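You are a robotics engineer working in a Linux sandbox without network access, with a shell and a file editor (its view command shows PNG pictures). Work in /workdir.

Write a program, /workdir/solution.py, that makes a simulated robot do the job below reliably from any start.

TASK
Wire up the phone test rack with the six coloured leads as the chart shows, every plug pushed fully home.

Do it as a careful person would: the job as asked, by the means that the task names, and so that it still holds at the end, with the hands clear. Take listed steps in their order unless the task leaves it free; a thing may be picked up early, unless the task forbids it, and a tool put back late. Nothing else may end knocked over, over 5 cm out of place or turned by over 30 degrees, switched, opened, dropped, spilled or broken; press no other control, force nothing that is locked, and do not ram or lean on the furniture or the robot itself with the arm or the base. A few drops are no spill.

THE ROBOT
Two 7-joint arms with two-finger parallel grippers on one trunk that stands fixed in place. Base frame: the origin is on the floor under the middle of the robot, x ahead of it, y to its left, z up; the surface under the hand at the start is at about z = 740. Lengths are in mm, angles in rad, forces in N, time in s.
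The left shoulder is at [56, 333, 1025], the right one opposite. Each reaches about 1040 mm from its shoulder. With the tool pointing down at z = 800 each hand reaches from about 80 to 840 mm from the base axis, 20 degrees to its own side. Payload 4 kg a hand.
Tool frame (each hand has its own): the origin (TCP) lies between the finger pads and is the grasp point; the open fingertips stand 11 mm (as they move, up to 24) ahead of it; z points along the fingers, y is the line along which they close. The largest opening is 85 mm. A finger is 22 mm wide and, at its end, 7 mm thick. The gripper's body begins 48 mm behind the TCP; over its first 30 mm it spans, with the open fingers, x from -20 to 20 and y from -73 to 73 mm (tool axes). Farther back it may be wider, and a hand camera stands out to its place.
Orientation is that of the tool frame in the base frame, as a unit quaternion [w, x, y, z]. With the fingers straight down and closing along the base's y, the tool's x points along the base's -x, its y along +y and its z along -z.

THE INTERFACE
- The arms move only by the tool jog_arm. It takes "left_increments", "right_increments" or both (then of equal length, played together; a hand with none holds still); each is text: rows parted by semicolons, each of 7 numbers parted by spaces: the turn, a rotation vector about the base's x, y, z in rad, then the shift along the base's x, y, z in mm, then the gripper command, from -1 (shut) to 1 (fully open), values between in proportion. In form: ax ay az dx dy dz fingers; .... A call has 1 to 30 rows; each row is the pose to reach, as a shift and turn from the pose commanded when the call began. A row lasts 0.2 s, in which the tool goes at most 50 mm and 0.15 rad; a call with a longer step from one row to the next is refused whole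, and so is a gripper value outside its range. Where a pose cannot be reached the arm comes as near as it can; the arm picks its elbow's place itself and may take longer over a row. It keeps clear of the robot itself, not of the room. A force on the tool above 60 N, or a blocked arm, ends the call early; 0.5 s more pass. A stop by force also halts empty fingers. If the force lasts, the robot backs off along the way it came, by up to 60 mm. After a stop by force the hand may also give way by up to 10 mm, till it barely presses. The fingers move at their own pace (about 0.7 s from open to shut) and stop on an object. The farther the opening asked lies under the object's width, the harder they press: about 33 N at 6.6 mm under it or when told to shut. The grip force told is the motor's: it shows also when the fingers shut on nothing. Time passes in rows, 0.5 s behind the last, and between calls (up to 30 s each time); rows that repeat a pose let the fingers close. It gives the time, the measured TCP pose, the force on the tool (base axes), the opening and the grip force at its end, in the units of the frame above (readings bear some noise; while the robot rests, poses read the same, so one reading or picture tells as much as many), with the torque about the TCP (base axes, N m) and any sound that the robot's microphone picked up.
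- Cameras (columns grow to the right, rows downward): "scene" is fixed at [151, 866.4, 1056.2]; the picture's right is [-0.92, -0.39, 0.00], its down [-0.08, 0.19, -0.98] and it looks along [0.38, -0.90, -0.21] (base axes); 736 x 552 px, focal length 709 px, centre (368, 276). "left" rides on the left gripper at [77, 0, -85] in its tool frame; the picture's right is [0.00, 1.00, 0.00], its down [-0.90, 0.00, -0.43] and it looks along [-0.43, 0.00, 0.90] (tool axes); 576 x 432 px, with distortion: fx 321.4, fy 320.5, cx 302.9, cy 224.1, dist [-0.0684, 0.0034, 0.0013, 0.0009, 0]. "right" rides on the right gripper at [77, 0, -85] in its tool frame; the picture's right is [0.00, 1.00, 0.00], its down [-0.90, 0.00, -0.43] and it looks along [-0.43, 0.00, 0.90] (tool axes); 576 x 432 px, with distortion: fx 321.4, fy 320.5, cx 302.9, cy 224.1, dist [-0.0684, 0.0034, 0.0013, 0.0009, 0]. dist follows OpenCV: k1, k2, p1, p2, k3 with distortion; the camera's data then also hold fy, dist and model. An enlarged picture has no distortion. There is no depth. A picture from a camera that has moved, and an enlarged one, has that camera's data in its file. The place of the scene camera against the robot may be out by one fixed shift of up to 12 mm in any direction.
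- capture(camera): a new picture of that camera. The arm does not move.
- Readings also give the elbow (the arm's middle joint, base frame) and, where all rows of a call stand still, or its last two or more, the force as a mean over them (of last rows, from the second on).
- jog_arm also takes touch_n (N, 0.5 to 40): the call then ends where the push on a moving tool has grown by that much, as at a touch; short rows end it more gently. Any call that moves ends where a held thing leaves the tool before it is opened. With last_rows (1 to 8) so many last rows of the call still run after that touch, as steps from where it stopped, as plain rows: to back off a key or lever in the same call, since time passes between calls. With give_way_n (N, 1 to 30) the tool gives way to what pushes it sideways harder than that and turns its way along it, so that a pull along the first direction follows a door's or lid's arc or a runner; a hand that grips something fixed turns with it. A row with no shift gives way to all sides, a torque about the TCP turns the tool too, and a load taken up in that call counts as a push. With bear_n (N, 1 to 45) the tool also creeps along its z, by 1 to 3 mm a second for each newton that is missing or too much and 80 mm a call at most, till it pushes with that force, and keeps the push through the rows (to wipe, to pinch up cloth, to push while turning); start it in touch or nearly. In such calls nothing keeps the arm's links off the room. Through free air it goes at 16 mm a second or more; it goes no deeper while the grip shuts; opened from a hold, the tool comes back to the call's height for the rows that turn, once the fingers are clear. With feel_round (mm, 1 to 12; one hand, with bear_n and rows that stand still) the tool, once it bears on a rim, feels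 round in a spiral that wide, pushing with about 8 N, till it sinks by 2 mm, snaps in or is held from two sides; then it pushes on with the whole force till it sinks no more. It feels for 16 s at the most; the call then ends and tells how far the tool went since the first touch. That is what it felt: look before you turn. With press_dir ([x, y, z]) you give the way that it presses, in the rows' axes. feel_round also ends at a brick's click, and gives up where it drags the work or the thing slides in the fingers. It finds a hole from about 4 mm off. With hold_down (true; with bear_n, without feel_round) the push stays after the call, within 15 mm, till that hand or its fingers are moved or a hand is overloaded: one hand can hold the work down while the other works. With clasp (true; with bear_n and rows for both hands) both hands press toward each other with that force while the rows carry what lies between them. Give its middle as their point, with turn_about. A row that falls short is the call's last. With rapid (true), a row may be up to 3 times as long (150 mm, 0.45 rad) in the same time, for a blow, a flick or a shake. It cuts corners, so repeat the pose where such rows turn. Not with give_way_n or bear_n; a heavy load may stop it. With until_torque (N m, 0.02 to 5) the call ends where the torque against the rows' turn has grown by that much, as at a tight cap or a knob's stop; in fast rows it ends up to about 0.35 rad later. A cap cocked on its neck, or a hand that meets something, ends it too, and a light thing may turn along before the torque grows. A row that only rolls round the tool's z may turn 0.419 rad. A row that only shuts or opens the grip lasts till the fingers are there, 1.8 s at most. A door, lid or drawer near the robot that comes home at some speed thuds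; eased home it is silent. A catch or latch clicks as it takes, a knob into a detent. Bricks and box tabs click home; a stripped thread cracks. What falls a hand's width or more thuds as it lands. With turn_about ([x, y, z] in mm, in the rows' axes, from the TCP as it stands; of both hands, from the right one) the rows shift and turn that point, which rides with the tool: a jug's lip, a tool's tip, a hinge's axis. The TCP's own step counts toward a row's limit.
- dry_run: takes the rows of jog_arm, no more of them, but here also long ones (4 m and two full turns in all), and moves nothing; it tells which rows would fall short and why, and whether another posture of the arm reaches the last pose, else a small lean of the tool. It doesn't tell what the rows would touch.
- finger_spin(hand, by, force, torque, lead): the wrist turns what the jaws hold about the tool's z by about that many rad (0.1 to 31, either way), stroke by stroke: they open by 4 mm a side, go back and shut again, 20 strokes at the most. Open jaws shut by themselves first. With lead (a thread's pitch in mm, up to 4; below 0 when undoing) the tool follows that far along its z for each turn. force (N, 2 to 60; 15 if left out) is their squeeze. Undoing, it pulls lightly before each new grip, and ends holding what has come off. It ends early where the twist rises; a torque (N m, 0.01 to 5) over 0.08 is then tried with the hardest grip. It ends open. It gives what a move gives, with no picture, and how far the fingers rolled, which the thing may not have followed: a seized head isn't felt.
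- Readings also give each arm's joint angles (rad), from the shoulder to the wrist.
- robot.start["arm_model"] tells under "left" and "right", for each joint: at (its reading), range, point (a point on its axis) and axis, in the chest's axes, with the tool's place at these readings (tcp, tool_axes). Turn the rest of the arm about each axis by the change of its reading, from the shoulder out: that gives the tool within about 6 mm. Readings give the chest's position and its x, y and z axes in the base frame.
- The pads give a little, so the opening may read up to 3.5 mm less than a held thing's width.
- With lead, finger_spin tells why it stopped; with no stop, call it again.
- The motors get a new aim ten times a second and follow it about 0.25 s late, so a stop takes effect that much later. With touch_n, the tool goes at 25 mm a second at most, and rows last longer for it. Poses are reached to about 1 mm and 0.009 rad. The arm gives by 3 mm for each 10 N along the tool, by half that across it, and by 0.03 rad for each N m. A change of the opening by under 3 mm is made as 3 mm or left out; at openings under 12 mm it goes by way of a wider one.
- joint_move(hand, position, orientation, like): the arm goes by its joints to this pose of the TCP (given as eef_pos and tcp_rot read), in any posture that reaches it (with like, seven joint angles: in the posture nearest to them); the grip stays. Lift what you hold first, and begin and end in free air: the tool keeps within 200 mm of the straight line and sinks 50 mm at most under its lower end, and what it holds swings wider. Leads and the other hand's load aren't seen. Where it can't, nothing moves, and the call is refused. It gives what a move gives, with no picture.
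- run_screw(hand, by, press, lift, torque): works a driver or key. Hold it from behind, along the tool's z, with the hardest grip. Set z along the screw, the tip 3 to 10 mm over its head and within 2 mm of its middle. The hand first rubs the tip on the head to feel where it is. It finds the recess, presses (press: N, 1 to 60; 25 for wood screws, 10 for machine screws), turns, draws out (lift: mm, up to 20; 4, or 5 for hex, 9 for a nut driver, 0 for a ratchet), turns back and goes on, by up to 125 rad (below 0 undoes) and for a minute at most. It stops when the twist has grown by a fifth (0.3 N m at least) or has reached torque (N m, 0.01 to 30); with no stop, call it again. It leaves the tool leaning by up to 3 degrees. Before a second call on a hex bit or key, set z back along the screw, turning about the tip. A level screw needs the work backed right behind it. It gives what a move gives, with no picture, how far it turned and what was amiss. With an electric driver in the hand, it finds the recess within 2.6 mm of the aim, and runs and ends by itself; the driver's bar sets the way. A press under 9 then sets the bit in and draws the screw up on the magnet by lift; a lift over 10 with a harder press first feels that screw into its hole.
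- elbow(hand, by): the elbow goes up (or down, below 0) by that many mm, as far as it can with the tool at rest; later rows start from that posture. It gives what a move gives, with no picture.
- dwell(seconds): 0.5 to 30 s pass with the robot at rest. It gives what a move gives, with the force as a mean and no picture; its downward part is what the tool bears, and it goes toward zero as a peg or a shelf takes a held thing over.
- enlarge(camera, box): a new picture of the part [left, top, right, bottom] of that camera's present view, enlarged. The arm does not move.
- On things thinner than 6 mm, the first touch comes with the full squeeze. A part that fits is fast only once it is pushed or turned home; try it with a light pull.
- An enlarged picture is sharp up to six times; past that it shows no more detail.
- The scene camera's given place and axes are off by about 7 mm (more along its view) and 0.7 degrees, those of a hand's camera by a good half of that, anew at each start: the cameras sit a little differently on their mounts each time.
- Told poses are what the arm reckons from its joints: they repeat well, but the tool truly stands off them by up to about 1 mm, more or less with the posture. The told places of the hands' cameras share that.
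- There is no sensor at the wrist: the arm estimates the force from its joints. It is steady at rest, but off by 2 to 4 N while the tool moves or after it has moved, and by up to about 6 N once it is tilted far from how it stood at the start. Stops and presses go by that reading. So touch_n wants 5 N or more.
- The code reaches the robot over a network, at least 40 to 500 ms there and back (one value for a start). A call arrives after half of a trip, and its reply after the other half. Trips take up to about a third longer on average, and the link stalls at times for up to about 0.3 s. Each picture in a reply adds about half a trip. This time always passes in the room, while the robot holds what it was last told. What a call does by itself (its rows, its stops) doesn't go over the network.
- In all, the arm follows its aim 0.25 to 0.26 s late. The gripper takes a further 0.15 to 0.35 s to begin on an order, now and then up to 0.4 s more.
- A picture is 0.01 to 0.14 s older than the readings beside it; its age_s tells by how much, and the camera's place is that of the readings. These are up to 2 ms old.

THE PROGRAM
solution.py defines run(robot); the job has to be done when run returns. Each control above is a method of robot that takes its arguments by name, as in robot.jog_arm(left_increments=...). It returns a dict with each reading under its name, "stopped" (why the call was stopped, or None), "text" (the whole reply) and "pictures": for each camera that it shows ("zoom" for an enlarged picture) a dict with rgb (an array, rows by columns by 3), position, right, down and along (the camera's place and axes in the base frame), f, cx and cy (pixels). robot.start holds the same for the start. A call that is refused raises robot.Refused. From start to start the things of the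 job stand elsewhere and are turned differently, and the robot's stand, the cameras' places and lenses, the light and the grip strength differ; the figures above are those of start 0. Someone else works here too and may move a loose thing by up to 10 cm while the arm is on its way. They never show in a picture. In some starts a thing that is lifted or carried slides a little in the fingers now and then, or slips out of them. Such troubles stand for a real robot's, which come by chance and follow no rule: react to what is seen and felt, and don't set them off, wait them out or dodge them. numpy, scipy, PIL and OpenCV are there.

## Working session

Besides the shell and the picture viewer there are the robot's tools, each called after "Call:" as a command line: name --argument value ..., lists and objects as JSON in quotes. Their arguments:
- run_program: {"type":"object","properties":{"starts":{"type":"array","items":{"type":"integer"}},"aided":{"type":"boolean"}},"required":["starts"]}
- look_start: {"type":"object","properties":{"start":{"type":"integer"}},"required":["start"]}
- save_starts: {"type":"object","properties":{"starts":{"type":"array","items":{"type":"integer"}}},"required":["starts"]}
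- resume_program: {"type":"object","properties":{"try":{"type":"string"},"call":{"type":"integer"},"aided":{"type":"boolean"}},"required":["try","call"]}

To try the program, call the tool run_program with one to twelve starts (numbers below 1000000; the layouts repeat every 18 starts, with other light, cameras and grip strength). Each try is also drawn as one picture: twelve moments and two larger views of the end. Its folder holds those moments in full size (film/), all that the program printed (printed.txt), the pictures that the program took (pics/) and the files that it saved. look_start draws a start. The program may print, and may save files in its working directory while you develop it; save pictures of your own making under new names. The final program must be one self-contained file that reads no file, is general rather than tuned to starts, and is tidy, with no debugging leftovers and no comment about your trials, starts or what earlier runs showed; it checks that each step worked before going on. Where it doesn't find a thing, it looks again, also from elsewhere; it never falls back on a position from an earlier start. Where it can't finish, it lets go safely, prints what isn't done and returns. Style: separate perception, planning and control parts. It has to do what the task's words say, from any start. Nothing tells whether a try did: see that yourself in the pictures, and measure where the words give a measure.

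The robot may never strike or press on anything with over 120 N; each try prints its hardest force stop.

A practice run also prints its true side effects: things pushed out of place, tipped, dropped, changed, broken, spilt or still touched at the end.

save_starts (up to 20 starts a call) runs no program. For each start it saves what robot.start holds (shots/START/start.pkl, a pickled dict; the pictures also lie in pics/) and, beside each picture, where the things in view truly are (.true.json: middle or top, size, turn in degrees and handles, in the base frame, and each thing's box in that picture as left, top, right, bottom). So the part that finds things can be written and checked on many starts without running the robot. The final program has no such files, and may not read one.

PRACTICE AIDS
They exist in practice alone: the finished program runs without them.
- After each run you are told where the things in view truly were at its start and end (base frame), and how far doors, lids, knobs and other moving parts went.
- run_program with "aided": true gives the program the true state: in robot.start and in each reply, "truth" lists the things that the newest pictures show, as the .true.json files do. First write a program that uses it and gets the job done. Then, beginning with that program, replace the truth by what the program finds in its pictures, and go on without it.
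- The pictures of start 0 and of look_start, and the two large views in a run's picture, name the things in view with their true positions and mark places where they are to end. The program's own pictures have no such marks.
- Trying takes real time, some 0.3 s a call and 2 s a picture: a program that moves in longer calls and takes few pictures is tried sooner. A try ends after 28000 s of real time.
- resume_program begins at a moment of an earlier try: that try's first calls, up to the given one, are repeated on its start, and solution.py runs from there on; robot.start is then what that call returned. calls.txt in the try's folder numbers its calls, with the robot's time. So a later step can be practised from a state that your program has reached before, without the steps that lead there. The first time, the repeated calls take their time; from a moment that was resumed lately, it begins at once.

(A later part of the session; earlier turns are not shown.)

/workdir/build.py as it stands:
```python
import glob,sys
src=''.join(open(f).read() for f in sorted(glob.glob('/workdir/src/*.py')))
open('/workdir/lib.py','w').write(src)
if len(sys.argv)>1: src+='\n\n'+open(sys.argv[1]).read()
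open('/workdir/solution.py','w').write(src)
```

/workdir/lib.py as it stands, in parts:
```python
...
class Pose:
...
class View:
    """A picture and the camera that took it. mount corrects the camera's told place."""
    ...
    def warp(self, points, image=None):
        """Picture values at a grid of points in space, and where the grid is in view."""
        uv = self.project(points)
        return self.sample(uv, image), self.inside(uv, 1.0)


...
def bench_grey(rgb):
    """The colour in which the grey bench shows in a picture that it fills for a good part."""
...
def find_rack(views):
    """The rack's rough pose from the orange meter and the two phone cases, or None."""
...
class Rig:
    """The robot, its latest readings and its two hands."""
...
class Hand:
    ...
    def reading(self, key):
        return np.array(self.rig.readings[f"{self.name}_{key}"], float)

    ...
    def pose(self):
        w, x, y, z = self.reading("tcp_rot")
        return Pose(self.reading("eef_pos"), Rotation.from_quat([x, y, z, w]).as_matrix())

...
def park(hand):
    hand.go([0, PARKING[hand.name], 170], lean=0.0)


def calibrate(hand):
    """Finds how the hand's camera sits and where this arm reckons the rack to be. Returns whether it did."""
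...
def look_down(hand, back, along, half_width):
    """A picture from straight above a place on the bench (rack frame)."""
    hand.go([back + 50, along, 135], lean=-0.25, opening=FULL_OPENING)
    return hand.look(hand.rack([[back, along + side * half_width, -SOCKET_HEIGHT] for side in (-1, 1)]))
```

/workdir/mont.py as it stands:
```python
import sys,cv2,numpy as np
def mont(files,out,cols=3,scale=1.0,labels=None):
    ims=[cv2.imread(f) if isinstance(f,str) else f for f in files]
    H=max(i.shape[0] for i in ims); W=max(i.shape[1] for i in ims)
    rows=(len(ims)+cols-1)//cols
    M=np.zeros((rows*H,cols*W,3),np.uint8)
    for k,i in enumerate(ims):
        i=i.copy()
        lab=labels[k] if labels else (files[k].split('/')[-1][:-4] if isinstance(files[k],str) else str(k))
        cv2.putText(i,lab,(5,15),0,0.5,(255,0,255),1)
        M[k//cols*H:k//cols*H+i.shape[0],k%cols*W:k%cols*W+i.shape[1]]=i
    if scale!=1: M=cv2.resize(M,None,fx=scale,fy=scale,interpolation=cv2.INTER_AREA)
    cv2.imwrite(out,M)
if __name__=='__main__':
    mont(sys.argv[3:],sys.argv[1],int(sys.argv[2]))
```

Call:
run_program --starts '[0,1]'

```text
start 0: the program ran to its end; ended at 66 s after 44 calls; force stops 0; side effects: none; picture: runs/008_start0/film.png
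truly, at the start (base frame, mm): black lead middle [426.0, 354.0, 742.0]; black barrel plug middle [527.0, 396.0, 745.0], turned -81.0 degrees; black barrel plug middle [535.0, 345.0, 745.0], turned -81.0 degrees; blue lead middle [410.0, 207.0, 742.0]; blue slim plug middle [504.0, 259.0, 744.0], turned -75.0 degrees; blue wide plug middle [519.0, 209.0, 744.0], turned -75.0 degrees; red lead middle [368.0, 120.0, 742.0]; red slim plug middle [470.0, 154.0, 744.0], turned -86.0 degrees; red wide plug middle [475.0, 102.0, 744.0], turned -86.0 degrees; white lead middle [379.0, 4.0, 742.0]; white wide plug middle [472.0, 60.0, 744.0], turned -71.0 degrees; white slim plug middle [487.0, 11.0, 744.0], turned -75.0 degrees; yellow lead middle [388.0, -67.0, 742.0]; yellow wide plug middle [493.0, -38.0, 744.0], turned -87.0 degrees; yellow slim plug middle [493.0, -89.0, 744.0], turned -89.0 degrees; green lead middle [362.0, -200.0, 742.0]
truly, at the end (base frame, mm): black lead middle [426.0, 354.0, 742.0]; black barrel plug middle [527.0, 396.0, 745.0], turned -81.0 degrees; black barrel plug middle [535.0, 345.0, 745.0], turned -81.0 degrees; blue lead middle [410.0, 207.0, 742.0]; blue slim plug middle [504.0, 259.0, 744.0], turned -75.0 degrees; blue wide plug middle [519.0, 209.0, 744.0], turned -75.0 degrees; red lead middle [368.0, 120.0, 742.0]; red slim plug middle [470.0, 154.0, 744.0], turned -86.0 degrees; red wide plug middle [475.0, 102.0, 744.0], turned -86.0 degrees; white lead middle [379.0, 4.0, 742.0]; white wide plug middle [472.0, 60.0, 744.0], turned -71.0 degrees; white slim plug middle [487.0, 11.0, 744.0], turned -75.0 degrees; yellow lead middle [388.0, -67.0, 742.0]; yellow wide plug middle [493.0, -38.0, 744.0], turned -87.0 degrees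; yellow slim plug middle [493.0, -89.0, 744.0], turned -89.0 degrees; green lead middle [362.0, -200.0, 742.0]

start 1: the program ran to its end; ended at 68 s after 44 calls; force stops 0; side effects: none; picture: runs/008_start1/film.png
truly, at the start (base frame, mm): black lead middle [363.0, 264.0, 742.0]; black barrel plug middle [467.0, 230.0, 745.0], turned -122.0 degrees; black barrel plug middle [440.0, 186.0, 745.0], turned -122.0 degrees; blue lead middle [451.0, 137.0, 742.0]; blue slim plug middle [556.0, 114.0, 744.0], turned -117.0 degrees; blue wide plug middle [533.0, 67.0, 744.0], turned -117.0 degrees; red lead middle [452.0, -4.0, 742.0]; red slim plug middle [560.0, 2.0, 744.0], turned -101.0 degrees; red wide plug middle [551.0, -49.0, 744.0], turned -101.0 degrees; white lead middle [459.0, -128.0, 742.0]; white wide plug middle [568.0, -125.0, 744.0], turned -102.0 degrees; white slim plug middle [556.0, -175.0, 744.0], turned -102.0 degrees; yellow lead middle [398.0, -276.0, 742.0]; yellow wide plug middle [500.0, -238.0, 744.0], turned -83.0 degrees; yellow slim plug middle [505.0, -290.0, 744.0], turned -83.0 degrees; green lead middle [468.0, -328.0, 742.0]
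truly, at the end (base frame, mm): black lead middle [363.0, 264.0, 742.0]; black barrel plug middle [467.0, 230.0, 745.0], turned -122.0 degrees; black barrel plug middle [440.0, 186.0, 745.0], turned -122.0 degrees; blue lead middle [451.0, 137.0, 742.0]; blue slim plug middle [556.0, 114.0, 744.0], turned -117.0 degrees; blue wide plug middle [533.0, 67.0, 744.0], turned -117.0 degrees; red lead middle [452.0, -4.0, 742.0]; red slim plug middle [560.0, 2.0, 744.0], turned -101.0 degrees; red wide plug middle [551.0, -49.0, 744.0], turned -101.0 degrees; white lead middle [459.0, -128.0, 742.0]; white wide plug middle [568.0, -125.0, 744.0], turned -102.0 degrees; white slim plug middle [556.0, -175.0, 744.0], turned -102.0 degrees; yellow lead middle [398.0, -276.0, 742.0]; yellow wide plug middle [500.0, -238.0, 744.0], turned -83.0 degrees; yellow slim plug middle [505.0, -290.0, 744.0], turned -83.0 degrees; green lead middle [468.0, -328.0, 742.0]
```

```bash
cd /workdir && cat runs/008_start*/dbg.txt; python - <<'E'
import pickle,cv2,numpy as np
from mont import mont
ims=[]
for s in (0,1):
    for e in pickle.load(open(f'runs/008_start{s}/log.pkl','rb')): ims.append(np.asarray(e['pic']['rgb'])[...,::-1].copy())
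mont(ims,'v/a.png',4,0.8)
E
```

```text
left True (9, np.float64(0.2978177700276796)) [-2.34  0.4  -3.49] [-0.08  0.34  0.16] [573.58  87.27 784.39] 0.032093987854433445
    [-256.48  465.83  488.71] [-0.68  0.95 -1.25  1.44  0.77  1.59  2.57] None
    [-179.48  329.73  481.81] [-0.23  0.98 -1.19  1.33  0.69  1.56  2.23] None
   touch left -44.16 740.23 [-375.58  585.73  442.51] stopped in row 12 (left hand):
right True (10, np.float64(0.14226020606879433)) [1.17 0.27 3.09] [-0.24  0.1   0.13] [573.71  87.33 785.66] -2.1871028651384167e-05
    [-244.81 -438.33  562.34] [-0.05  0.7  -0.53  1.39  0.24  1.36  2.66] None
    [-205.91 -307.33  504.24] [ 0.36  0.9  -0.53  1.    0.24  1.51  2.35] None
   touch right -45.25 740.4 [-258.71 -454.33  572.14] stopped in row 12 (right hand)
left False (9, np.float64(0.8581563793347831)) [3.04 0.67 3.25] [ 0.35 -0.54 -0.09] [623.35 -62.5  783.39] -0.009603995089638969
    [-266.25  418.6   538.61] [-0.07  0.79 -0.5   1.2   0.27  1.46  2.74] None
    [-234.45  280.5   479.71] [ 0.35  0.98 -0.47  0.81  0.23  1.62  2.46] None
   touch left -43.36 740.02 [-296.25  479.4   554.71] stopped in row 10 (left hand):
right True (10, np.float64(0.24996060162256406)) [1.48 0.2  6.22] [-0.49 -0.27  0.1 ] [624.33 -63.72 784.48] -0.09285405560242084
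    [-280.33 -400.28  519.52] [-0.42  0.85 -0.8   1.23  0.51  1.52  2.79] None
    [-232.33 -279.48  499.62] [-0.02  0.92 -0.79  1.09  0.45  1.54  2.48] None
   touch right -44.66 739.82 [-346.43 -496.18  517.52] stopped in row 11 (right hand)
```

View /workdir/v/a.png

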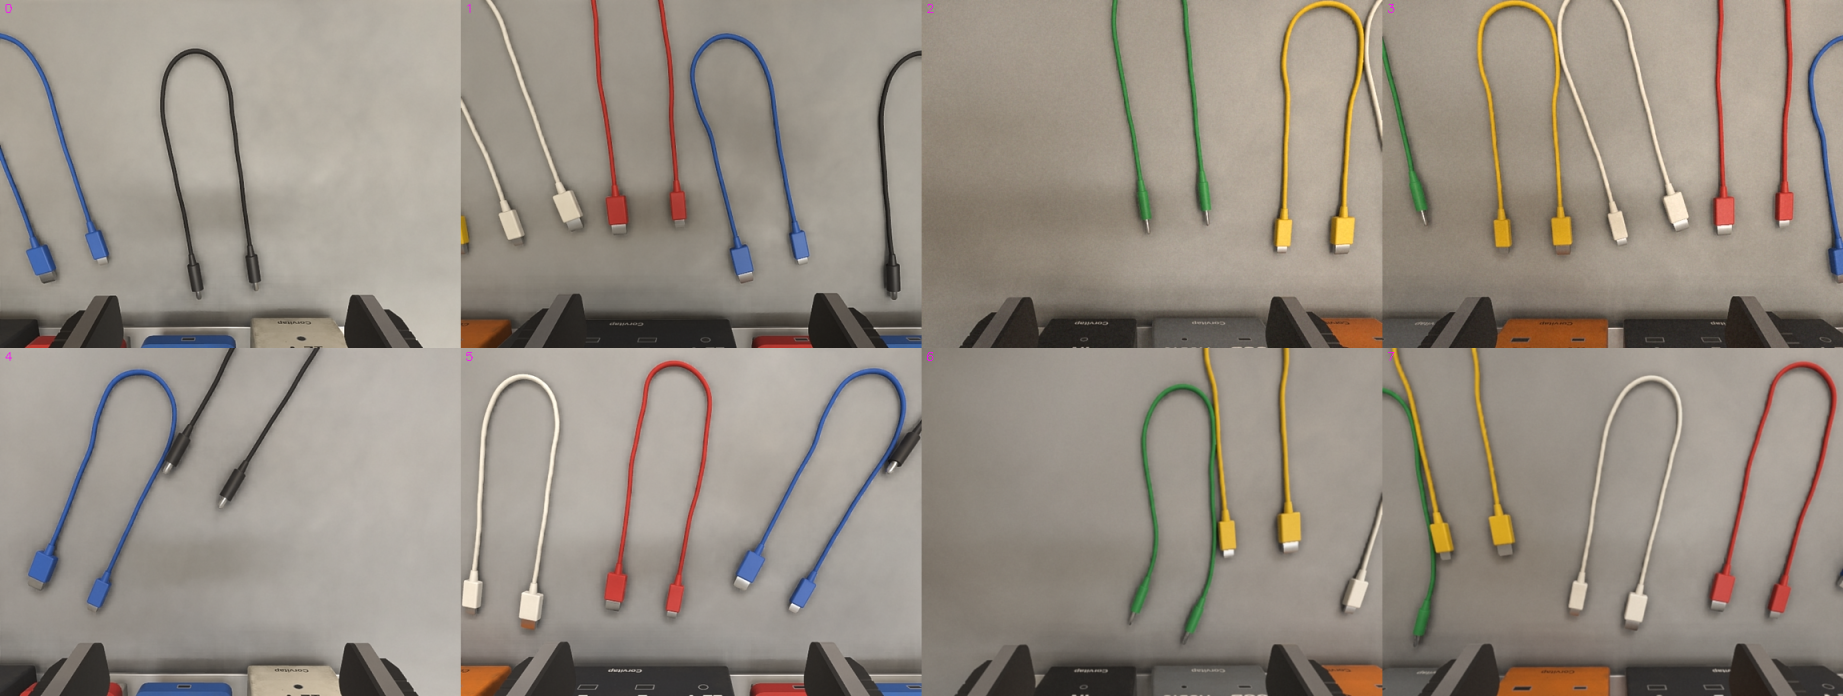

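```bash
cd /workdir && cat > dev_sur.py <<'E'
import pickle
_fit=fit_mount_and_rack
LAST=[]
def fit_mount_and_rack(sightings,rack,mount):
    r=_fit(sightings,rack,mount)
    LAST[:]=[(v.picture,(v.tool.p,v.tool.R),uv,p,k) for v,uv,p,k in sightings]
    return r
def run(robot):
    rig=Rig(robot); log=[]; out=open('dbg.txt','w'); np.set_printoptions(suppress=True,precision=2,linewidth=200)
    rack=find_rack([View(robot.start['pictures'][c]) for c in ('left','right')])
    L,R=rig.hands['left'],rig.hands['right']
    for h in (L,R): h.rack=rack; park(h)
    def keep(h,kind,v): log.append(dict(hand=h.name,kind=kind,pic=v.picture,mount=h.mount,rack=(h.rack.p,h.rack.R)))
    for h,us in ((L,(80,290)),(R,(-80,-290))):
        ok=calibrate(h)
        log.append(dict(hand=h.name,kind='cal',sight=list(LAST),mount=h.mount,rack=(h.rack.p,h.rack.R)))
        print(h.name,ok,getattr(h,'cal',None),h.mount[:3],np.degrees(h.mount[3:]),h.rack.p,np.degrees(h.rack.yaw),file=out)
        for u in us:
            keep(h,'survey',look_down(h,-150,u,200)); print('   ',h.reading('elbow')-h.rack.p,h.reading('joint angles'),rig.readings['stopped'],file=out)
        park(h)
    pickle.dump(log,open('log.pkl','wb')); out.close()
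E
python build.py dev_sur.py
```

```text
(no output)
```

Call:
run_program --starts '[1,3,5,8,10,11,13,15,16,17]'

```text
start 1: the program ran to its end; ended at 45 s after 32 calls; force stops 0; side effects: none; picture: runs/009_start1/film.png
truly, at the start (base frame, mm): black lead middle [363.0, 264.0, 742.0]; black barrel plug middle [467.0, 230.0, 745.0], turned -122.0 degrees; black barrel plug middle [440.0, 186.0, 745.0], turned -122.0 degrees; blue lead middle [451.0, 137.0, 742.0]; blue slim plug middle [556.0, 114.0, 744.0], turned -117.0 degrees; blue wide plug middle [533.0, 67.0, 744.0], turned -117.0 degrees; red lead middle [452.0, -4.0, 742.0]; red slim plug middle [560.0, 2.0, 744.0], turned -101.0 degrees; red wide plug middle [551.0, -49.0, 744.0], turned -101.0 degrees; white lead middle [459.0, -128.0, 742.0]; white wide plug middle [568.0, -125.0, 744.0], turned -102.0 degrees; white slim plug middle [556.0, -175.0, 744.0], turned -102.0 degrees; yellow lead middle [398.0, -276.0, 742.0]; yellow wide plug middle [500.0, -238.0, 744.0], turned -83.0 degrees; yellow slim plug middle [505.0, -290.0, 744.0], turned -83.0 degrees; green lead middle [468.0, -328.0, 742.0]
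truly, at the end (base frame, mm): black lead middle [363.0, 264.0, 742.0]; black barrel plug middle [467.0, 230.0, 745.0], turned -122.0 degrees; black barrel plug middle [440.0, 186.0, 745.0], turned -122.0 degrees; blue lead middle [451.0, 137.0, 742.0]; blue slim plug middle [556.0, 114.0, 744.0], turned -117.0 degrees; blue wide plug middle [533.0, 67.0, 744.0], turned -117.0 degrees; red lead middle [452.0, -4.0, 742.0]; red slim plug middle [560.0, 2.0, 744.0], turned -101.0 degrees; red wide plug middle [551.0, -49.0, 744.0], turned -101.0 degrees; white lead middle [459.0, -128.0, 742.0]; white wide plug middle [568.0, -125.0, 744.0], turned -102.0 degrees; white slim plug middle [556.0, -175.0, 744.0], turned -102.0 degrees; yellow lead middle [398.0, -276.0, 742.0]; yellow wide plug middle [500.0, -238.0, 744.0], turned -83.0 degrees; yellow slim plug middle [505.0, -290.0, 744.0], turned -83.0 degrees; green lead middle [468.0, -328.0, 742.0]

start 3: the program ran to its end; ended at 41 s after 32 calls; force stops 0; side effects: none; picture: runs/009_start3/film.png
truly, at the start (base frame, mm): black lead middle [319.0, 201.0, 742.0]; black barrel plug middle [426.0, 222.0, 745.0], turned -93.0 degrees; black barrel plug middle [424.0, 170.0, 745.0], turned -93.0 degrees; blue lead middle [260.0, 85.0, 743.0]; blue slim plug middle [358.0, 134.0, 744.0], turned -71.0 degrees; blue wide plug middle [365.0, 86.0, 745.0], turned -76.0 degrees; red lead middle [314.0, 34.0, 742.0]; red slim plug middle [422.0, 42.0, 744.0], turned -95.0 degrees; red wide plug middle [413.0, -8.0, 744.0], turned -100.0 degrees; white lead middle [334.0, -135.0, 742.0]; white wide plug middle [438.0, -105.0, 744.0], turned -88.0 degrees; white slim plug middle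 [439.0, -157.0, 744.0], turned -88.0 degrees; yellow lead middle [255.0, -215.0, 742.0]; yellow wide plug middle [356.0, -175.0, 744.0], turned -82.0 degrees; yellow slim plug middle [362.0, -227.0, 744.0], turned -82.0 degrees; green lead middle [258.0, -353.0, 742.0]
truly, at the end (base frame, mm): black lead middle [319.0, 201.0, 742.0]; black barrel plug middle [426.0, 222.0, 745.0], turned -93.0 degrees; black barrel plug middle [424.0, 170.0, 745.0], turned -93.0 degrees; blue lead middle [260.0, 85.0, 743.0]; blue slim plug middle [358.0, 134.0, 744.0], turned -71.0 degrees; blue wide plug middle [365.0, 86.0, 745.0], turned -76.0 degrees; red lead middle [314.0, 34.0, 742.0]; red slim plug middle [422.0, 42.0, 744.0], turned -95.0 degrees; red wide plug middle [413.0, -8.0, 744.0], turned -100.0 degrees; white lead middle [334.0, -135.0, 742.0]; white wide plug middle [438.0, -105.0, 744.0], turned -88.0 degrees; white slim plug middle [439.0, -157.0, 744.0], turned -88.0 degrees; yellow lead middle [255.0, -215.0, 742.0]; yellow wide plug middle [356.0, -175.0, 744.0], turned -82.0 degrees; yellow slim plug middle [362.0, -227.0, 744.0], turned -82.0 degrees; green lead middle [258.0, -353.0, 742.0]

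start 5: the program ran to its end; ended at 45 s after 32 calls; force stops 0; side effects: none; picture: runs/009_start5/film.png
truly, at the start (base frame, mm): black lead middle [416.0, 88.0, 742.0]; black barrel plug middle [495.0, 163.0, 745.0], turned -60.0 degrees; black barrel plug middle [521.0, 118.0, 745.0], turned -60.0 degrees; blue lead middle [472.0, -21.0, 744.0]; blue slim plug middle [552.0, 50.0, 744.0], turned -64.0 degrees; blue wide plug middle [578.0, 5.0, 745.0], turned -62.0 degrees; red lead middle [482.0, -26.0, 743.0]; red slim plug middle [586.0, -54.0, 744.0], turned -119.0 degrees; red wide plug middle [562.0, -100.0, 744.0], turned -118.0 degrees; white lead middle [446.0, -158.0, 742.0]; white wide plug middle [554.0, -149.0, 744.0], turned -99.0 degrees; white slim plug middle [545.0, -200.0, 744.0], turned -99.0 degrees; yellow lead middle [471.0, -237.0, 742.0]; yellow wide plug middle [579.0, -253.0, 744.0], turned -112.0 degrees; yellow slim plug middle [558.0, -301.0, 744.0], turned -112.0 degrees; green lead middle [383.0, -398.0, 742.0]
truly, at the end (base frame, mm): black lead middle [416.0, 88.0, 742.0]; black barrel plug middle [495.0, 163.0, 745.0], turned -60.0 degrees; black barrel plug middle [521.0, 118.0, 745.0], turned -60.0 degrees; blue lead middle [472.0, -21.0, 744.0]; blue slim plug middle [552.0, 50.0, 744.0], turned -64.0 degrees; blue wide plug middle [578.0, 5.0, 745.0], turned -62.0 degrees; red lead middle [482.0, -26.0, 743.0]; red slim plug middle [586.0, -54.0, 744.0], turned -119.0 degrees; red wide plug middle [562.0, -100.0, 744.0], turned -118.0 degrees; white lead middle [446.0, -158.0, 742.0]; white wide plug middle [554.0, -149.0, 744.0], turned -99.0 degrees; white slim plug middle [545.0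, -200.0, 744.0], turned -99.0 degrees; yellow lead middle [471.0, -237.0, 742.0]; yellow wide plug middle [579.0, -253.0, 744.0], turned -112.0 degrees; yellow slim plug middle [558.0, -301.0, 744.0], turned -112.0 degrees; green lead middle [383.0, -398.0, 742.0]

start 8: the program ran to its end; ended at 47 s after 32 calls; force stops 0; side effects: none; picture: runs/009_start8/film.png
truly, at the start (base frame, mm): black lead middle [363.0, 267.0, 742.0]; black barrel plug middle [461.0, 314.0, 745.0], turned -78.0 degrees; black barrel plug middle [472.0, 263.0, 745.0], turned -78.0 degrees; blue lead middle [311.0, 115.0, 742.0]; blue slim plug middle [412.0, 152.0, 744.0], turned -84.0 degrees; blue wide plug middle [418.0, 100.0, 744.0], turned -84.0 degrees; red lead middle [427.0, 125.0, 744.0]; red slim plug middle [531.0, 147.0, 744.0], turned -93.0 degrees; red wide plug middle [530.0, 95.0, 744.0], turned -93.0 degrees; white lead middle [403.0, -58.0, 743.0]; white wide plug middle [504.0, -20.0, 744.0], turned -75.0 degrees; white slim plug middle [509.0, -57.0, 744.0], turned -78.0 degrees; yellow lead middle [415.0, -110.0, 742.0]; yellow wide plug middle [525.0, -123.0, 744.0], turned -106.0 degrees; yellow slim plug middle [503.0, -166.0, 744.0], turned -106.0 degrees; green lead middle [402.0, -336.0, 742.0]
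truly, at the end (base frame, mm): black lead middle [363.0, 267.0, 742.0]; black barrel plug middle [461.0, 314.0, 745.0], turned -78.0 degrees; black barrel plug middle [472.0, 263.0, 745.0], turned -78.0 degrees; blue lead middle [311.0, 115.0, 742.0]; blue slim plug middle [412.0, 152.0, 744.0], turned -84.0 degrees; blue wide plug middle [418.0, 100.0, 744.0], turned -84.0 degrees; red lead middle [427.0, 125.0, 744.0]; red slim plug middle [531.0, 147.0, 744.0], turned -93.0 degrees; red wide plug middle [530.0, 95.0, 744.0], turned -93.0 degrees; white lead middle [403.0, -58.0, 743.0]; white wide plug middle [504.0, -20.0, 744.0], turned -75.0 degrees; white slim plug middle [509.0, -57.0, 744.0], turned -78.0 degrees; yellow lead middle [415.0, -110.0, 742.0]; yellow wide plug middle [525.0, -123.0, 744.0], turned -106.0 degrees; yellow slim plug middle [503.0, -166.0, 744.0], turned -106.0 degrees; green lead middle [402.0, -336.0, 742.0]

start 10: the program ran to its end; ended at 46 s after 32 calls; force stops 0; side effects: none; picture: runs/009_start10/film.png
truly, at the start (base frame, mm): black lead middle [408.0, 228.0, 742.0]; black barrel plug middle [517.0, 238.0, 745.0], turned -99.0 degrees; black barrel plug middle [509.0, 186.0, 745.0], turned -99.0 degrees; blue lead middle [324.0, 52.0, 742.0]; blue slim plug middle [422.0, 96.0, 744.0], turned -79.0 degrees; blue wide plug middle [433.0, 45.0, 744.0], turned -80.0 degrees; red lead middle [429.0, 48.0, 743.0]; red slim plug middle [524.0, 100.0, 744.0], turned -75.0 degrees; red wide plug middle [538.0, 50.0, 744.0], turned -75.0 degrees; white lead middle [410.0, -81.0, 742.0]; white wide plug middle [491.0, -8.0, 744.0], turned -62.0 degrees; white slim plug middle [515.0,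 -55.0, 744.0], turned -62.0 degrees; yellow lead middle [312.0, -174.0, 742.0]; yellow wide plug middle [421.0, -186.0, 744.0], turned -110.0 degrees; yellow slim plug middle [402.0, -234.0, 744.0], turned -110.0 degrees; green lead middle [397.0, -351.0, 742.0]
truly, at the end (base frame, mm): black lead middle [408.0, 228.0, 742.0]; black barrel plug middle [517.0, 238.0, 745.0], turned -99.0 degrees; black barrel plug middle [509.0, 186.0, 745.0], turned -99.0 degrees; blue lead middle [324.0, 52.0, 742.0]; blue slim plug middle [422.0, 96.0, 744.0], turned -79.0 degrees; blue wide plug middle [433.0, 45.0, 744.0], turned -80.0 degrees; red lead middle [429.0, 48.0, 743.0]; red slim plug middle [524.0, 100.0, 744.0], turned -75.0 degrees; red wide plug middle [538.0, 50.0, 744.0], turned -75.0 degrees; white lead middle [410.0, -81.0, 742.0]; white wide plug middle [491.0, -8.0, 744.0], turned -62.0 degrees; white slim plug middle [515.0, -55.0, 744.0], turned -62.0 degrees; yellow lead middle [312.0, -174.0, 742.0]; yellow wide plug middle [421.0, -186.0, 744.0], turned -110.0 degrees; yellow slim plug middle [402.0, -234.0, 744.0], turned -110.0 degrees; green lead middle [397.0, -351.0, 742.0]

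start 11: the program ran to its end; ended at 50 s after 32 calls; force stops 0; side effects: none; picture: runs/009_start11/film.png
truly, at the start (base frame, mm): black lead middle [315.0, 205.0, 742.0]; black barrel plug middle [423.0, 218.0, 745.0], turned -97.0 degrees; black barrel plug middle [417.0, 167.0, 745.0], turned -97.0 degrees; blue lead middle [411.0, 156.0, 743.0]; blue slim plug middle [519.0, 151.0, 744.0], turned -107.0 degrees; blue wide plug middle [505.0, 101.0, 744.0], turned -107.0 degrees; red lead middle [439.0, 40.0, 744.0]; red slim plug middle [547.0, 60.0, 744.0], turned -93.0 degrees; red wide plug middle [541.0, 9.0, 744.0], turned -92.0 degrees; white lead middle [367.0, -9.0, 743.0]; white wide plug middle [467.0, -48.0, 744.0], turned -123.0 degrees; white slim plug middle [438.0, -91.0, 744.0], turned -126.0 degrees; yellow lead middle [357.0, -195.0, 742.0]; yellow wide plug middle [466.0, -188.0, 744.0], turned -100.0 degrees; yellow slim plug middle [455.0, -239.0, 744.0], turned -100.0 degrees; green lead middle [425.0, -372.0, 742.0]
truly, at the end (base frame, mm): black lead middle [315.0, 205.0, 742.0]; black barrel plug middle [423.0, 218.0, 745.0], turned -97.0 degrees; black barrel plug middle [417.0, 167.0, 745.0], turned -97.0 degrees; blue lead middle [411.0, 156.0, 743.0]; blue slim plug middle [519.0, 151.0, 744.0], turned -107.0 degrees; blue wide plug middle [505.0, 101.0, 744.0], turned -107.0 degrees; red lead middle [439.0, 40.0, 744.0]; red slim plug middle [547.0, 60.0, 744.0], turned -93.0 degrees; red wide plug middle [541.0, 9.0, 744.0], turned -92.0 degrees; white lead middle [367.0, -9.0, 743.0]; white wide plug middle [467.0, -48.0, 744.0], turned -123.0 degrees; white slim plug middle [438.0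, -91.0, 744.0], turned -126.0 degrees; yellow lead middle [357.0, -195.0, 742.0]; yellow wide plug middle [466.0, -188.0, 744.0], turned -100.0 degrees; yellow slim plug middle [455.0, -239.0, 744.0], turned -100.0 degrees; green lead middle [425.0, -372.0, 742.0]

start 13: the program ran to its end; ended at 45 s after 32 calls; force stops 0; side effects: none; picture: runs/009_start13/film.png
truly, at the start (base frame, mm): black lead middle [380.0, 95.0, 743.0]; black barrel plug middle [490.0, 118.0, 745.0], turned -92.0 degrees; black barrel plug middle [483.0, 65.0, 745.0], turned -91.0 degrees; blue lead middle [449.0, 51.0, 742.0]; blue slim plug middle [556.0, 66.0, 744.0], turned -96.0 degrees; blue wide plug middle [552.0, 14.0, 744.0], turned -96.0 degrees; red lead middle [422.0, -56.0, 742.0]; red slim plug middle [530.0, -56.0, 744.0], turned -104.0 degrees; red wide plug middle [519.0, -107.0, 744.0], turned -104.0 degrees; white lead middle [442.0, -185.0, 742.0]; white wide plug middle [551.0, -180.0, 744.0], turned -101.0 degrees; white slim plug middle [540.0, -231.0, 744.0], turned -101.0 degrees; yellow lead middle [427.0, -363.0, 743.0]; yellow wide plug middle [513.0, -293.0, 744.0], turned -61.0 degrees; yellow slim plug middle [530.0, -341.0, 744.0], turned -65.0 degrees; green lead middle [409.0, -424.0, 743.0]
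truly, at the end (base frame, mm): black lead middle [380.0, 95.0, 743.0]; black barrel plug middle [490.0, 118.0, 745.0], turned -92.0 degrees; black barrel plug middle [483.0, 65.0, 745.0], turned -91.0 degrees; blue lead middle [449.0, 51.0, 742.0]; blue slim plug middle [556.0, 66.0, 744.0], turned -96.0 degrees; blue wide plug middle [552.0, 14.0, 744.0], turned -96.0 degrees; red lead middle [422.0, -56.0, 742.0]; red slim plug middle [530.0, -56.0, 744.0], turned -104.0 degrees; red wide plug middle [519.0, -107.0, 744.0], turned -104.0 degrees; white lead middle [442.0, -185.0, 742.0]; white wide plug middle [551.0, -180.0, 744.0], turned -101.0 degrees; white slim plug middle [540.0, -231.0, 744.0], turned -101.0 degrees; yellow lead middle [427.0, -363.0, 743.0]; yellow wide plug middle [513.0, -293.0, 744.0], turned -61.0 degrees; yellow slim plug middle [530.0, -341.0, 744.0], turned -65.0 degrees; green lead middle [409.0, -424.0, 743.0]

start 15: the program ran to its end; ended at 44 s after 35 calls; force stops 0; side effects: none; picture: runs/009_start15/film.png
truly, at the start (base frame, mm): black lead middle [430.0, 238.0, 742.0]; black barrel plug middle [539.0, 242.0, 745.0], turned -102.0 degrees; black barrel plug middle [528.0, 191.0, 745.0], turned -102.0 degrees; blue lead middle [339.0, 7.0, 742.0]; blue slim plug middle [443.0, 35.0, 744.0], turned -89.0 degrees; blue wide plug middle [445.0, -17.0, 744.0], turned -89.0 degrees; red lead middle [450.0, -4.0, 743.0]; red slim plug middle [525.0, 71.0, 744.0], turned -105.0 degrees; red wide plug middle [512.0, 21.0, 744.0], turned -105.0 degrees; white lead middle [387.0, -121.0, 742.0]; white wide plug middle [495.0, -105.0, 744.0], turned -95.0 degrees; white slim plug middle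 [489.0, -157.0, 744.0], turned -95.0 degrees; yellow lead middle [416.0, -227.0, 743.0]; yellow wide plug middle [530.0, -208.0, 744.0], turned -92.0 degrees; yellow slim plug middle [510.0, -260.0, 744.0], turned -85.0 degrees; green lead middle [336.0, -276.0, 742.0]
truly, at the end (base frame, mm): black lead middle [430.0, 238.0, 742.0]; black barrel plug middle [539.0, 242.0, 745.0], turned -102.0 degrees; black barrel plug middle [528.0, 191.0, 745.0], turned -102.0 degrees; blue lead middle [339.0, 7.0, 742.0]; blue slim plug middle [443.0, 35.0, 744.0], turned -89.0 degrees; blue wide plug middle [445.0, -17.0, 744.0], turned -89.0 degrees; red lead middle [450.0, -4.0, 743.0]; red slim plug middle [525.0, 71.0, 744.0], turned -105.0 degrees; red wide plug middle [512.0, 21.0, 744.0], turned -105.0 degrees; white lead middle [387.0, -121.0, 742.0]; white wide plug middle [495.0, -105.0, 744.0], turned -95.0 degrees; white slim plug middle [489.0, -157.0, 744.0], turned -95.0 degrees; yellow lead middle [416.0, -227.0, 743.0]; yellow wide plug middle [530.0, -208.0, 744.0], turned -92.0 degrees; yellow slim plug middle [510.0, -260.0, 744.0], turned -85.0 degrees; green lead middle [336.0, -276.0, 742.0]

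start 16: the program ran to its end; ended at 48 s after 32 calls; force stops 0; side effects: none; picture: runs/009_start16/film.png
truly, at the start (base frame, mm): black lead middle [259.0, 223.0, 742.0]; black barrel plug middle [359.0, 266.0, 745.0], turned -81.0 degrees; black barrel plug middle [367.0, 215.0, 745.0], turned -81.0 degrees; blue lead middle [372.0, 291.0, 743.0]; blue slim plug middle [479.0, 289.0, 744.0], turned -108.0 degrees; blue wide plug middle [464.0, 239.0, 744.0], turned -108.0 degrees; red lead middle [352.0, 91.0, 742.0]; red slim plug middle [452.0, 134.0, 744.0], turned -79.0 degrees; red wide plug middle [460.0, 85.0, 744.0], turned -83.0 degrees; white lead middle [319.0, 49.0, 743.0]; white wide plug middle [426.0, 21.0, 744.0], turned -117.0 degrees; white slim plug middle [398.0, -23.0, 744.0], turned -119.0 degrees; yellow lead middle [303.0, -128.0, 742.0]; yellow wide plug middle [411.0, -113.0, 744.0], turned -96.0 degrees; yellow slim plug middle [404.0, -165.0, 744.0], turned -96.0 degrees; green lead middle [337.0, -291.0, 742.0]
truly, at the end (base frame, mm): black lead middle [259.0, 223.0, 742.0]; black barrel plug middle [359.0, 266.0, 745.0], turned -81.0 degrees; black barrel plug middle [367.0, 215.0, 745.0], turned -81.0 degrees; blue lead middle [372.0, 291.0, 743.0]; blue slim plug middle [479.0, 289.0, 744.0], turned -108.0 degrees; blue wide plug middle [464.0, 239.0, 744.0], turned -108.0 degrees; red lead middle [352.0, 91.0, 742.0]; red slim plug middle [452.0, 134.0, 744.0], turned -79.0 degrees; red wide plug middle [460.0, 85.0, 744.0], turned -83.0 degrees; white lead middle [319.0, 49.0, 743.0]; white wide plug middle [426.0, 21.0, 744.0], turned -117.0 degrees; white slim plug middle [398.0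, -23.0, 744.0], turned -119.0 degrees; yellow lead middle [303.0, -128.0, 742.0]; yellow wide plug middle [411.0, -113.0, 744.0], turned -96.0 degrees; yellow slim plug middle [404.0, -165.0, 744.0], turned -96.0 degrees; green lead middle [337.0, -291.0, 742.0]

start 17: the program ran to its end; ended at 44 s after 32 calls; force stops 0; side effects: none; picture: runs/009_start17/film.png
truly, at the start (base frame, mm): black lead middle [417.0, 295.0, 744.0]; black barrel plug middle [507.0, 354.0, 745.0], turned -68.0 degrees; black barrel plug middle [525.0, 308.0, 746.0], turned -78.0 degrees; blue lead middle [453.0, 263.0, 742.0]; blue slim plug middle [561.0, 257.0, 744.0], turned -107.0 degrees; blue wide plug middle [546.0, 207.0, 744.0], turned -100.0 degrees; red lead middle [467.0, 124.0, 742.0]; red slim plug middle [567.0, 164.0, 744.0], turned -82.0 degrees; red wide plug middle [575.0, 113.0, 744.0], turned -82.0 degrees; white lead middle [423.0, -61.0, 742.0]; white wide plug middle [519.0, -8.0, 744.0], turned -76.0 degrees; white slim plug middle [530.0, -58.0, 744.0], turned -77.0 degrees; yellow lead middle [443.0, -99.0, 744.0]; yellow wide plug middle [549.0, -133.0, 744.0], turned -120.0 degrees; yellow slim plug middle [517.0, -175.0, 744.0], turned -119.0 degrees; green lead middle [480.0, -257.0, 742.0]
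truly, at the end (base frame, mm): black lead middle [417.0, 295.0, 744.0]; black barrel plug middle [507.0, 354.0, 745.0], turned -68.0 degrees; black barrel plug middle [525.0, 308.0, 746.0], turned -78.0 degrees; blue lead middle [453.0, 263.0, 742.0]; blue slim plug middle [561.0, 257.0, 744.0], turned -107.0 degrees; blue wide plug middle [546.0, 207.0, 744.0], turned -100.0 degrees; red lead middle [467.0, 124.0, 742.0]; red slim plug middle [567.0, 164.0, 744.0], turned -82.0 degrees; red wide plug middle [575.0, 113.0, 744.0], turned -82.0 degrees; white lead middle [423.0, -61.0, 742.0]; white wide plug middle [519.0, -8.0, 744.0], turned -76.0 degrees; white slim plug middle [530.0, -58.0, 744.0], turned -77.0 degrees; yellow lead middle [443.0, -99.0, 744.0]; yellow wide plug middle [549.0, -133.0, 744.0], turned -120.0 degrees; yellow slim plug middle [517.0, -175.0, 744.0], turned -119.0 degrees; green lead middle [480.0, -257.0, 742.0]
```

```bash
cd /workdir && grep -h -E "^(left|right)" runs/009_start*/dbg.txt | sed 's/np.float64//' | cut -c1-120; python - <<'E'
import pickle,cv2,numpy as np,glob
from mont import mont
from lib import *
ims=[];labs=[]
for s in (1,3,5,8,10,11,13,15,16,17):
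    log=[e for e in pickle.load(open(f'runs/009_start{s}/log.pkl','rb')) if e['kind']=='survey']
    X,Y=np.meshgrid(np.arange(10,-330,-1.0),np.arange(480,-480,-1.0),indexing='ij')
    out=np.zeros(X.shape+(3,)); best=np.full(X.shape,1e9)
    for e in log:
        v=View(e['pic'],e['mount']); r=Pose(*e['rack'])
        P=r(np.stack([X,Y,0*X-41],-1)); im,seen=v.warp(P)
        d=np.linalg.norm(P-v.pose.p,axis=-1); m=seen&(d<best); best[m]=d[m]; out[m]=(im/bench_grey(v.rgb)*150)[m]
    ims.append(np.clip(out,0,255).astype(np.uint8)[...,::-1].copy()); labs.append(str(s))
mont(ims,'v/a.png',2,1.0,labs)
E
```

```text
left True (9, (0.28634279448645616)) [ 2.91 -0.05  3.4 ] [-0.   -0.49 -0.12] [623.94 -62.69 783.91] 0.05521212969102346
right True (10, (0.47553584929175324)) [ 5.16 -1.05 -3.35] [-0.26 -0.67  0.11] [616.41 -61.49 790.21] -0.105838703403525
left True (9, (0.324298907227072)) [-0.37  1.27 -5.37] [-0.34  0.02 -0.08] [572.65 -63.83 783.53] -0.10316791616191151
right True (9, (0.10013133380997466)) [0.43 3.12 5.98] [ 0.27 -0.19 -0.12] [573.77 -63.8  784.76] -0.1293439211855755
left True (9, (0.09616284299142865)) [-0.19  2.97 -3.66] [ 0.05 -0.45  0.06] [574.14 -13.08 783.99] -0.00755770336850352
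right True (10, (0.22736536344017433)) [ 1.43 -1.06  8.99] [ 0.1   0.04 -0.02] [573.54 -11.87 784.22] 0.0794304477530887
left True (9, (0.10233419039932867)) [-5.61  2.38 -3.63] [-0.41 -0.32 -0.19] [ 623.77 -113.15  784.59] 0.151954322261594
right True (10, (0.48311113601570455)) [-2.33 -0.95 -1.82] [ 0.21  0.11 -0.56] [ 624.14 -113.12  785.88] 0.2197437297691
left True (9, (0.3592546423317902)) [-2.87  3.76  4.89] [-0.06 -0.28 -0.05] [574.79 -63.24 784.76] -0.02987664449106533
right True (10, (0.23472278464509502)) [-1.42 -5.96  0.49] [-0.1  -0.01 -0.08] [573.19 -62.67 784.95] 0.0072967051298599
left True (9, (0.33105880857546127)) [ 1.13 -2.01  1.79] [ 0.13 -0.24 -0.31] [525.18  37.48 785.44] 0.18726970178836227
right True (10, (0.1360647499773833)) [ 5.38 -1.25 -5.67] [ 0.07 -0.2  -0.54] [523.5   37.04 784.83] -0.0237223475124158
left True (6, (0.26821835032904445)) [-0.15 -6.09 -4.76] [-0.78 -0.33 -0.27] [624.49  36.96 784.8 ] 0.11888008309678773
right True (10, (0.08247738713692981)) [-0.79  2.42  2.04] [-0.34  0.02 -0.03] [623.24  37.1  784.2 ] -0.018177948302286
left True (9, (0.1643355917014723)) [0.28 0.03 4.03] [0.2  0.06 0.1 ] [473.62 -62.96 784.21] -0.08321038828118134
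right True (9, (0.09944013920433571)) [1.45 5.06 3.  ] [-0.38 -0.42 -0.08] [473.22 -62.49 785.04] 0.0514332586050382
left True (9, (0.35234343935306844)) [-3.62 -4.16  2.48] [-0.56 -0.31 -0.07] [ 625.05 -113.27  785.31] 0.183236798712449
right True (10, (0.21842333955004878)) [ 3.72 -0.83  4.82] [-0.11 -0.02  0.08] [ 624.11 -112.3   784.68] -0.033136003396
left True (8, (0.12913859630191307)) [3.13 0.37 4.75] [ 0.18 -0.05  0.03] [573.69  36.86 784.7 ] -0.006498547752510265
right True (9, (0.3945802275619781)) [-1.48  3.47  5.54] [ 0.54 -0.16  0.09] [573.47  36.71 784.71] 0.12543220024623608
```

View /workdir/v/a.png

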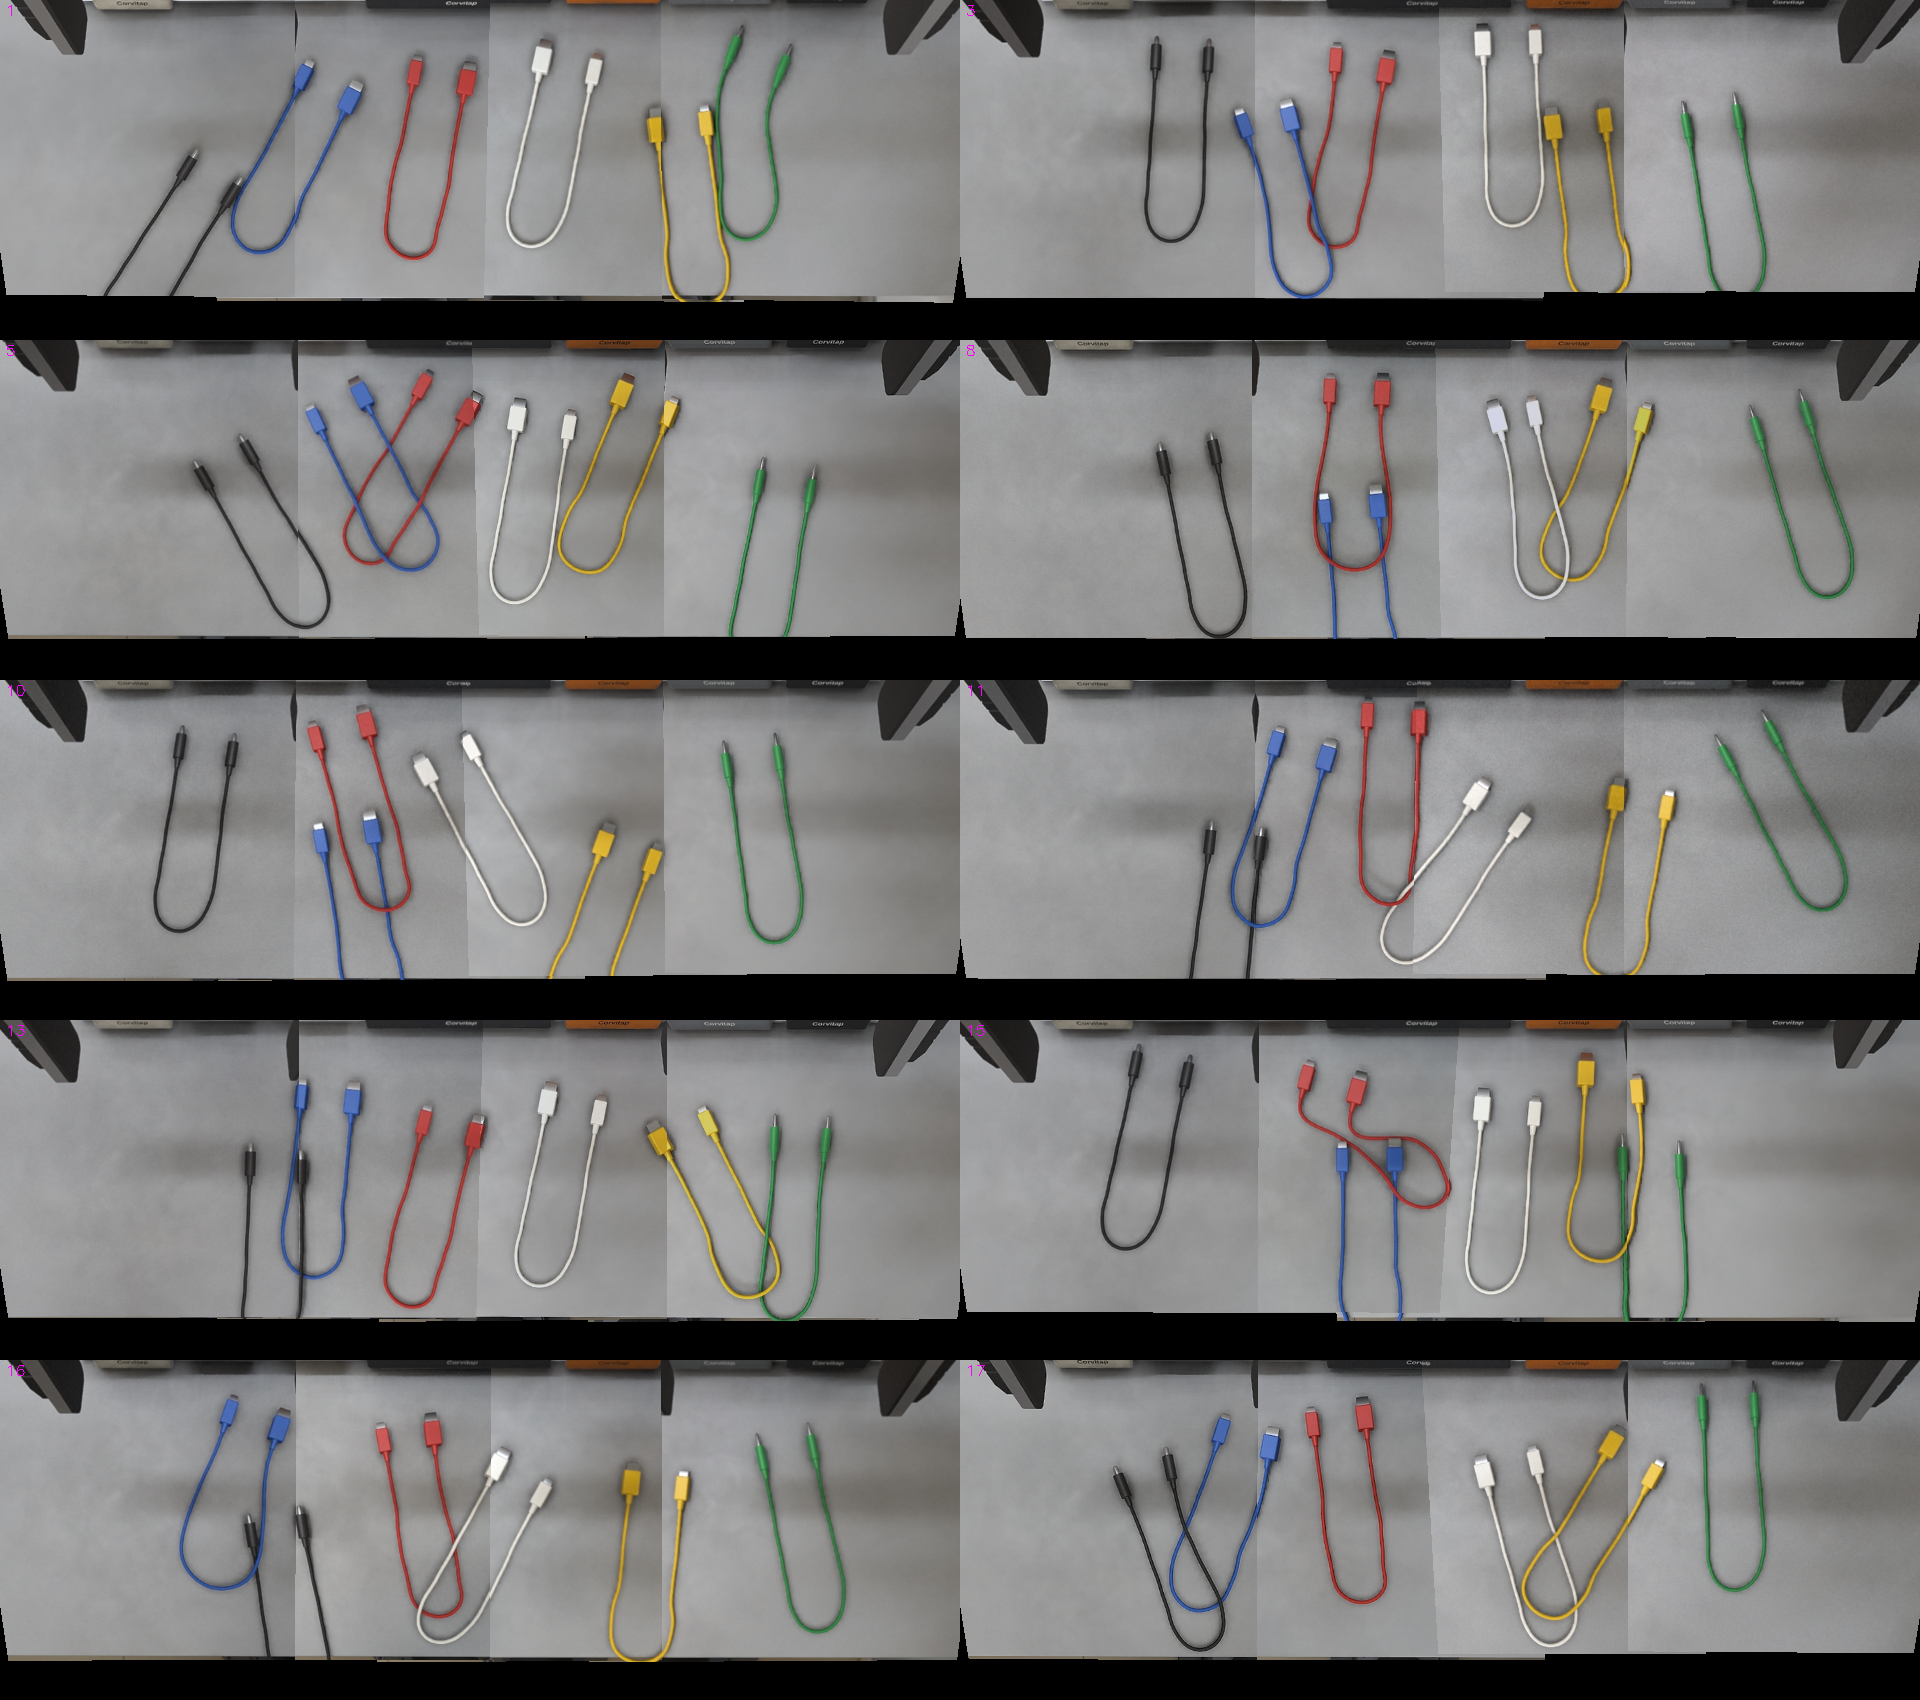

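```bash
cd /workdir && python - <<'E'
import pickle,cv2,numpy as np,glob
from mont import mont
from lib import *
ims=[];labs=[]
for s in (1,3,5,8,10,11,13,15):
    for e in pickle.load(open(f'runs/009_start{s}/log.pkl','rb')):
        if e['kind']!='cal': continue
        S=[x for x in e['sight'] if not x[4]]
        im=np.asarray(S[0][0]['rgb'])[...,::-1].copy()
        for x in S: cv2.drawMarker(im,tuple(np.round(x[2]).astype(int)),(0,0,255),cv2.MARKER_CROSS,14,1)
        ims.append(im[60:330]); labs.append(f"{s} {e['hand']} {e['rack'][0][2]:.1f}")
mont(ims,'v/a.png',4,0.8,labs)
E
```

```text
(no output)
```

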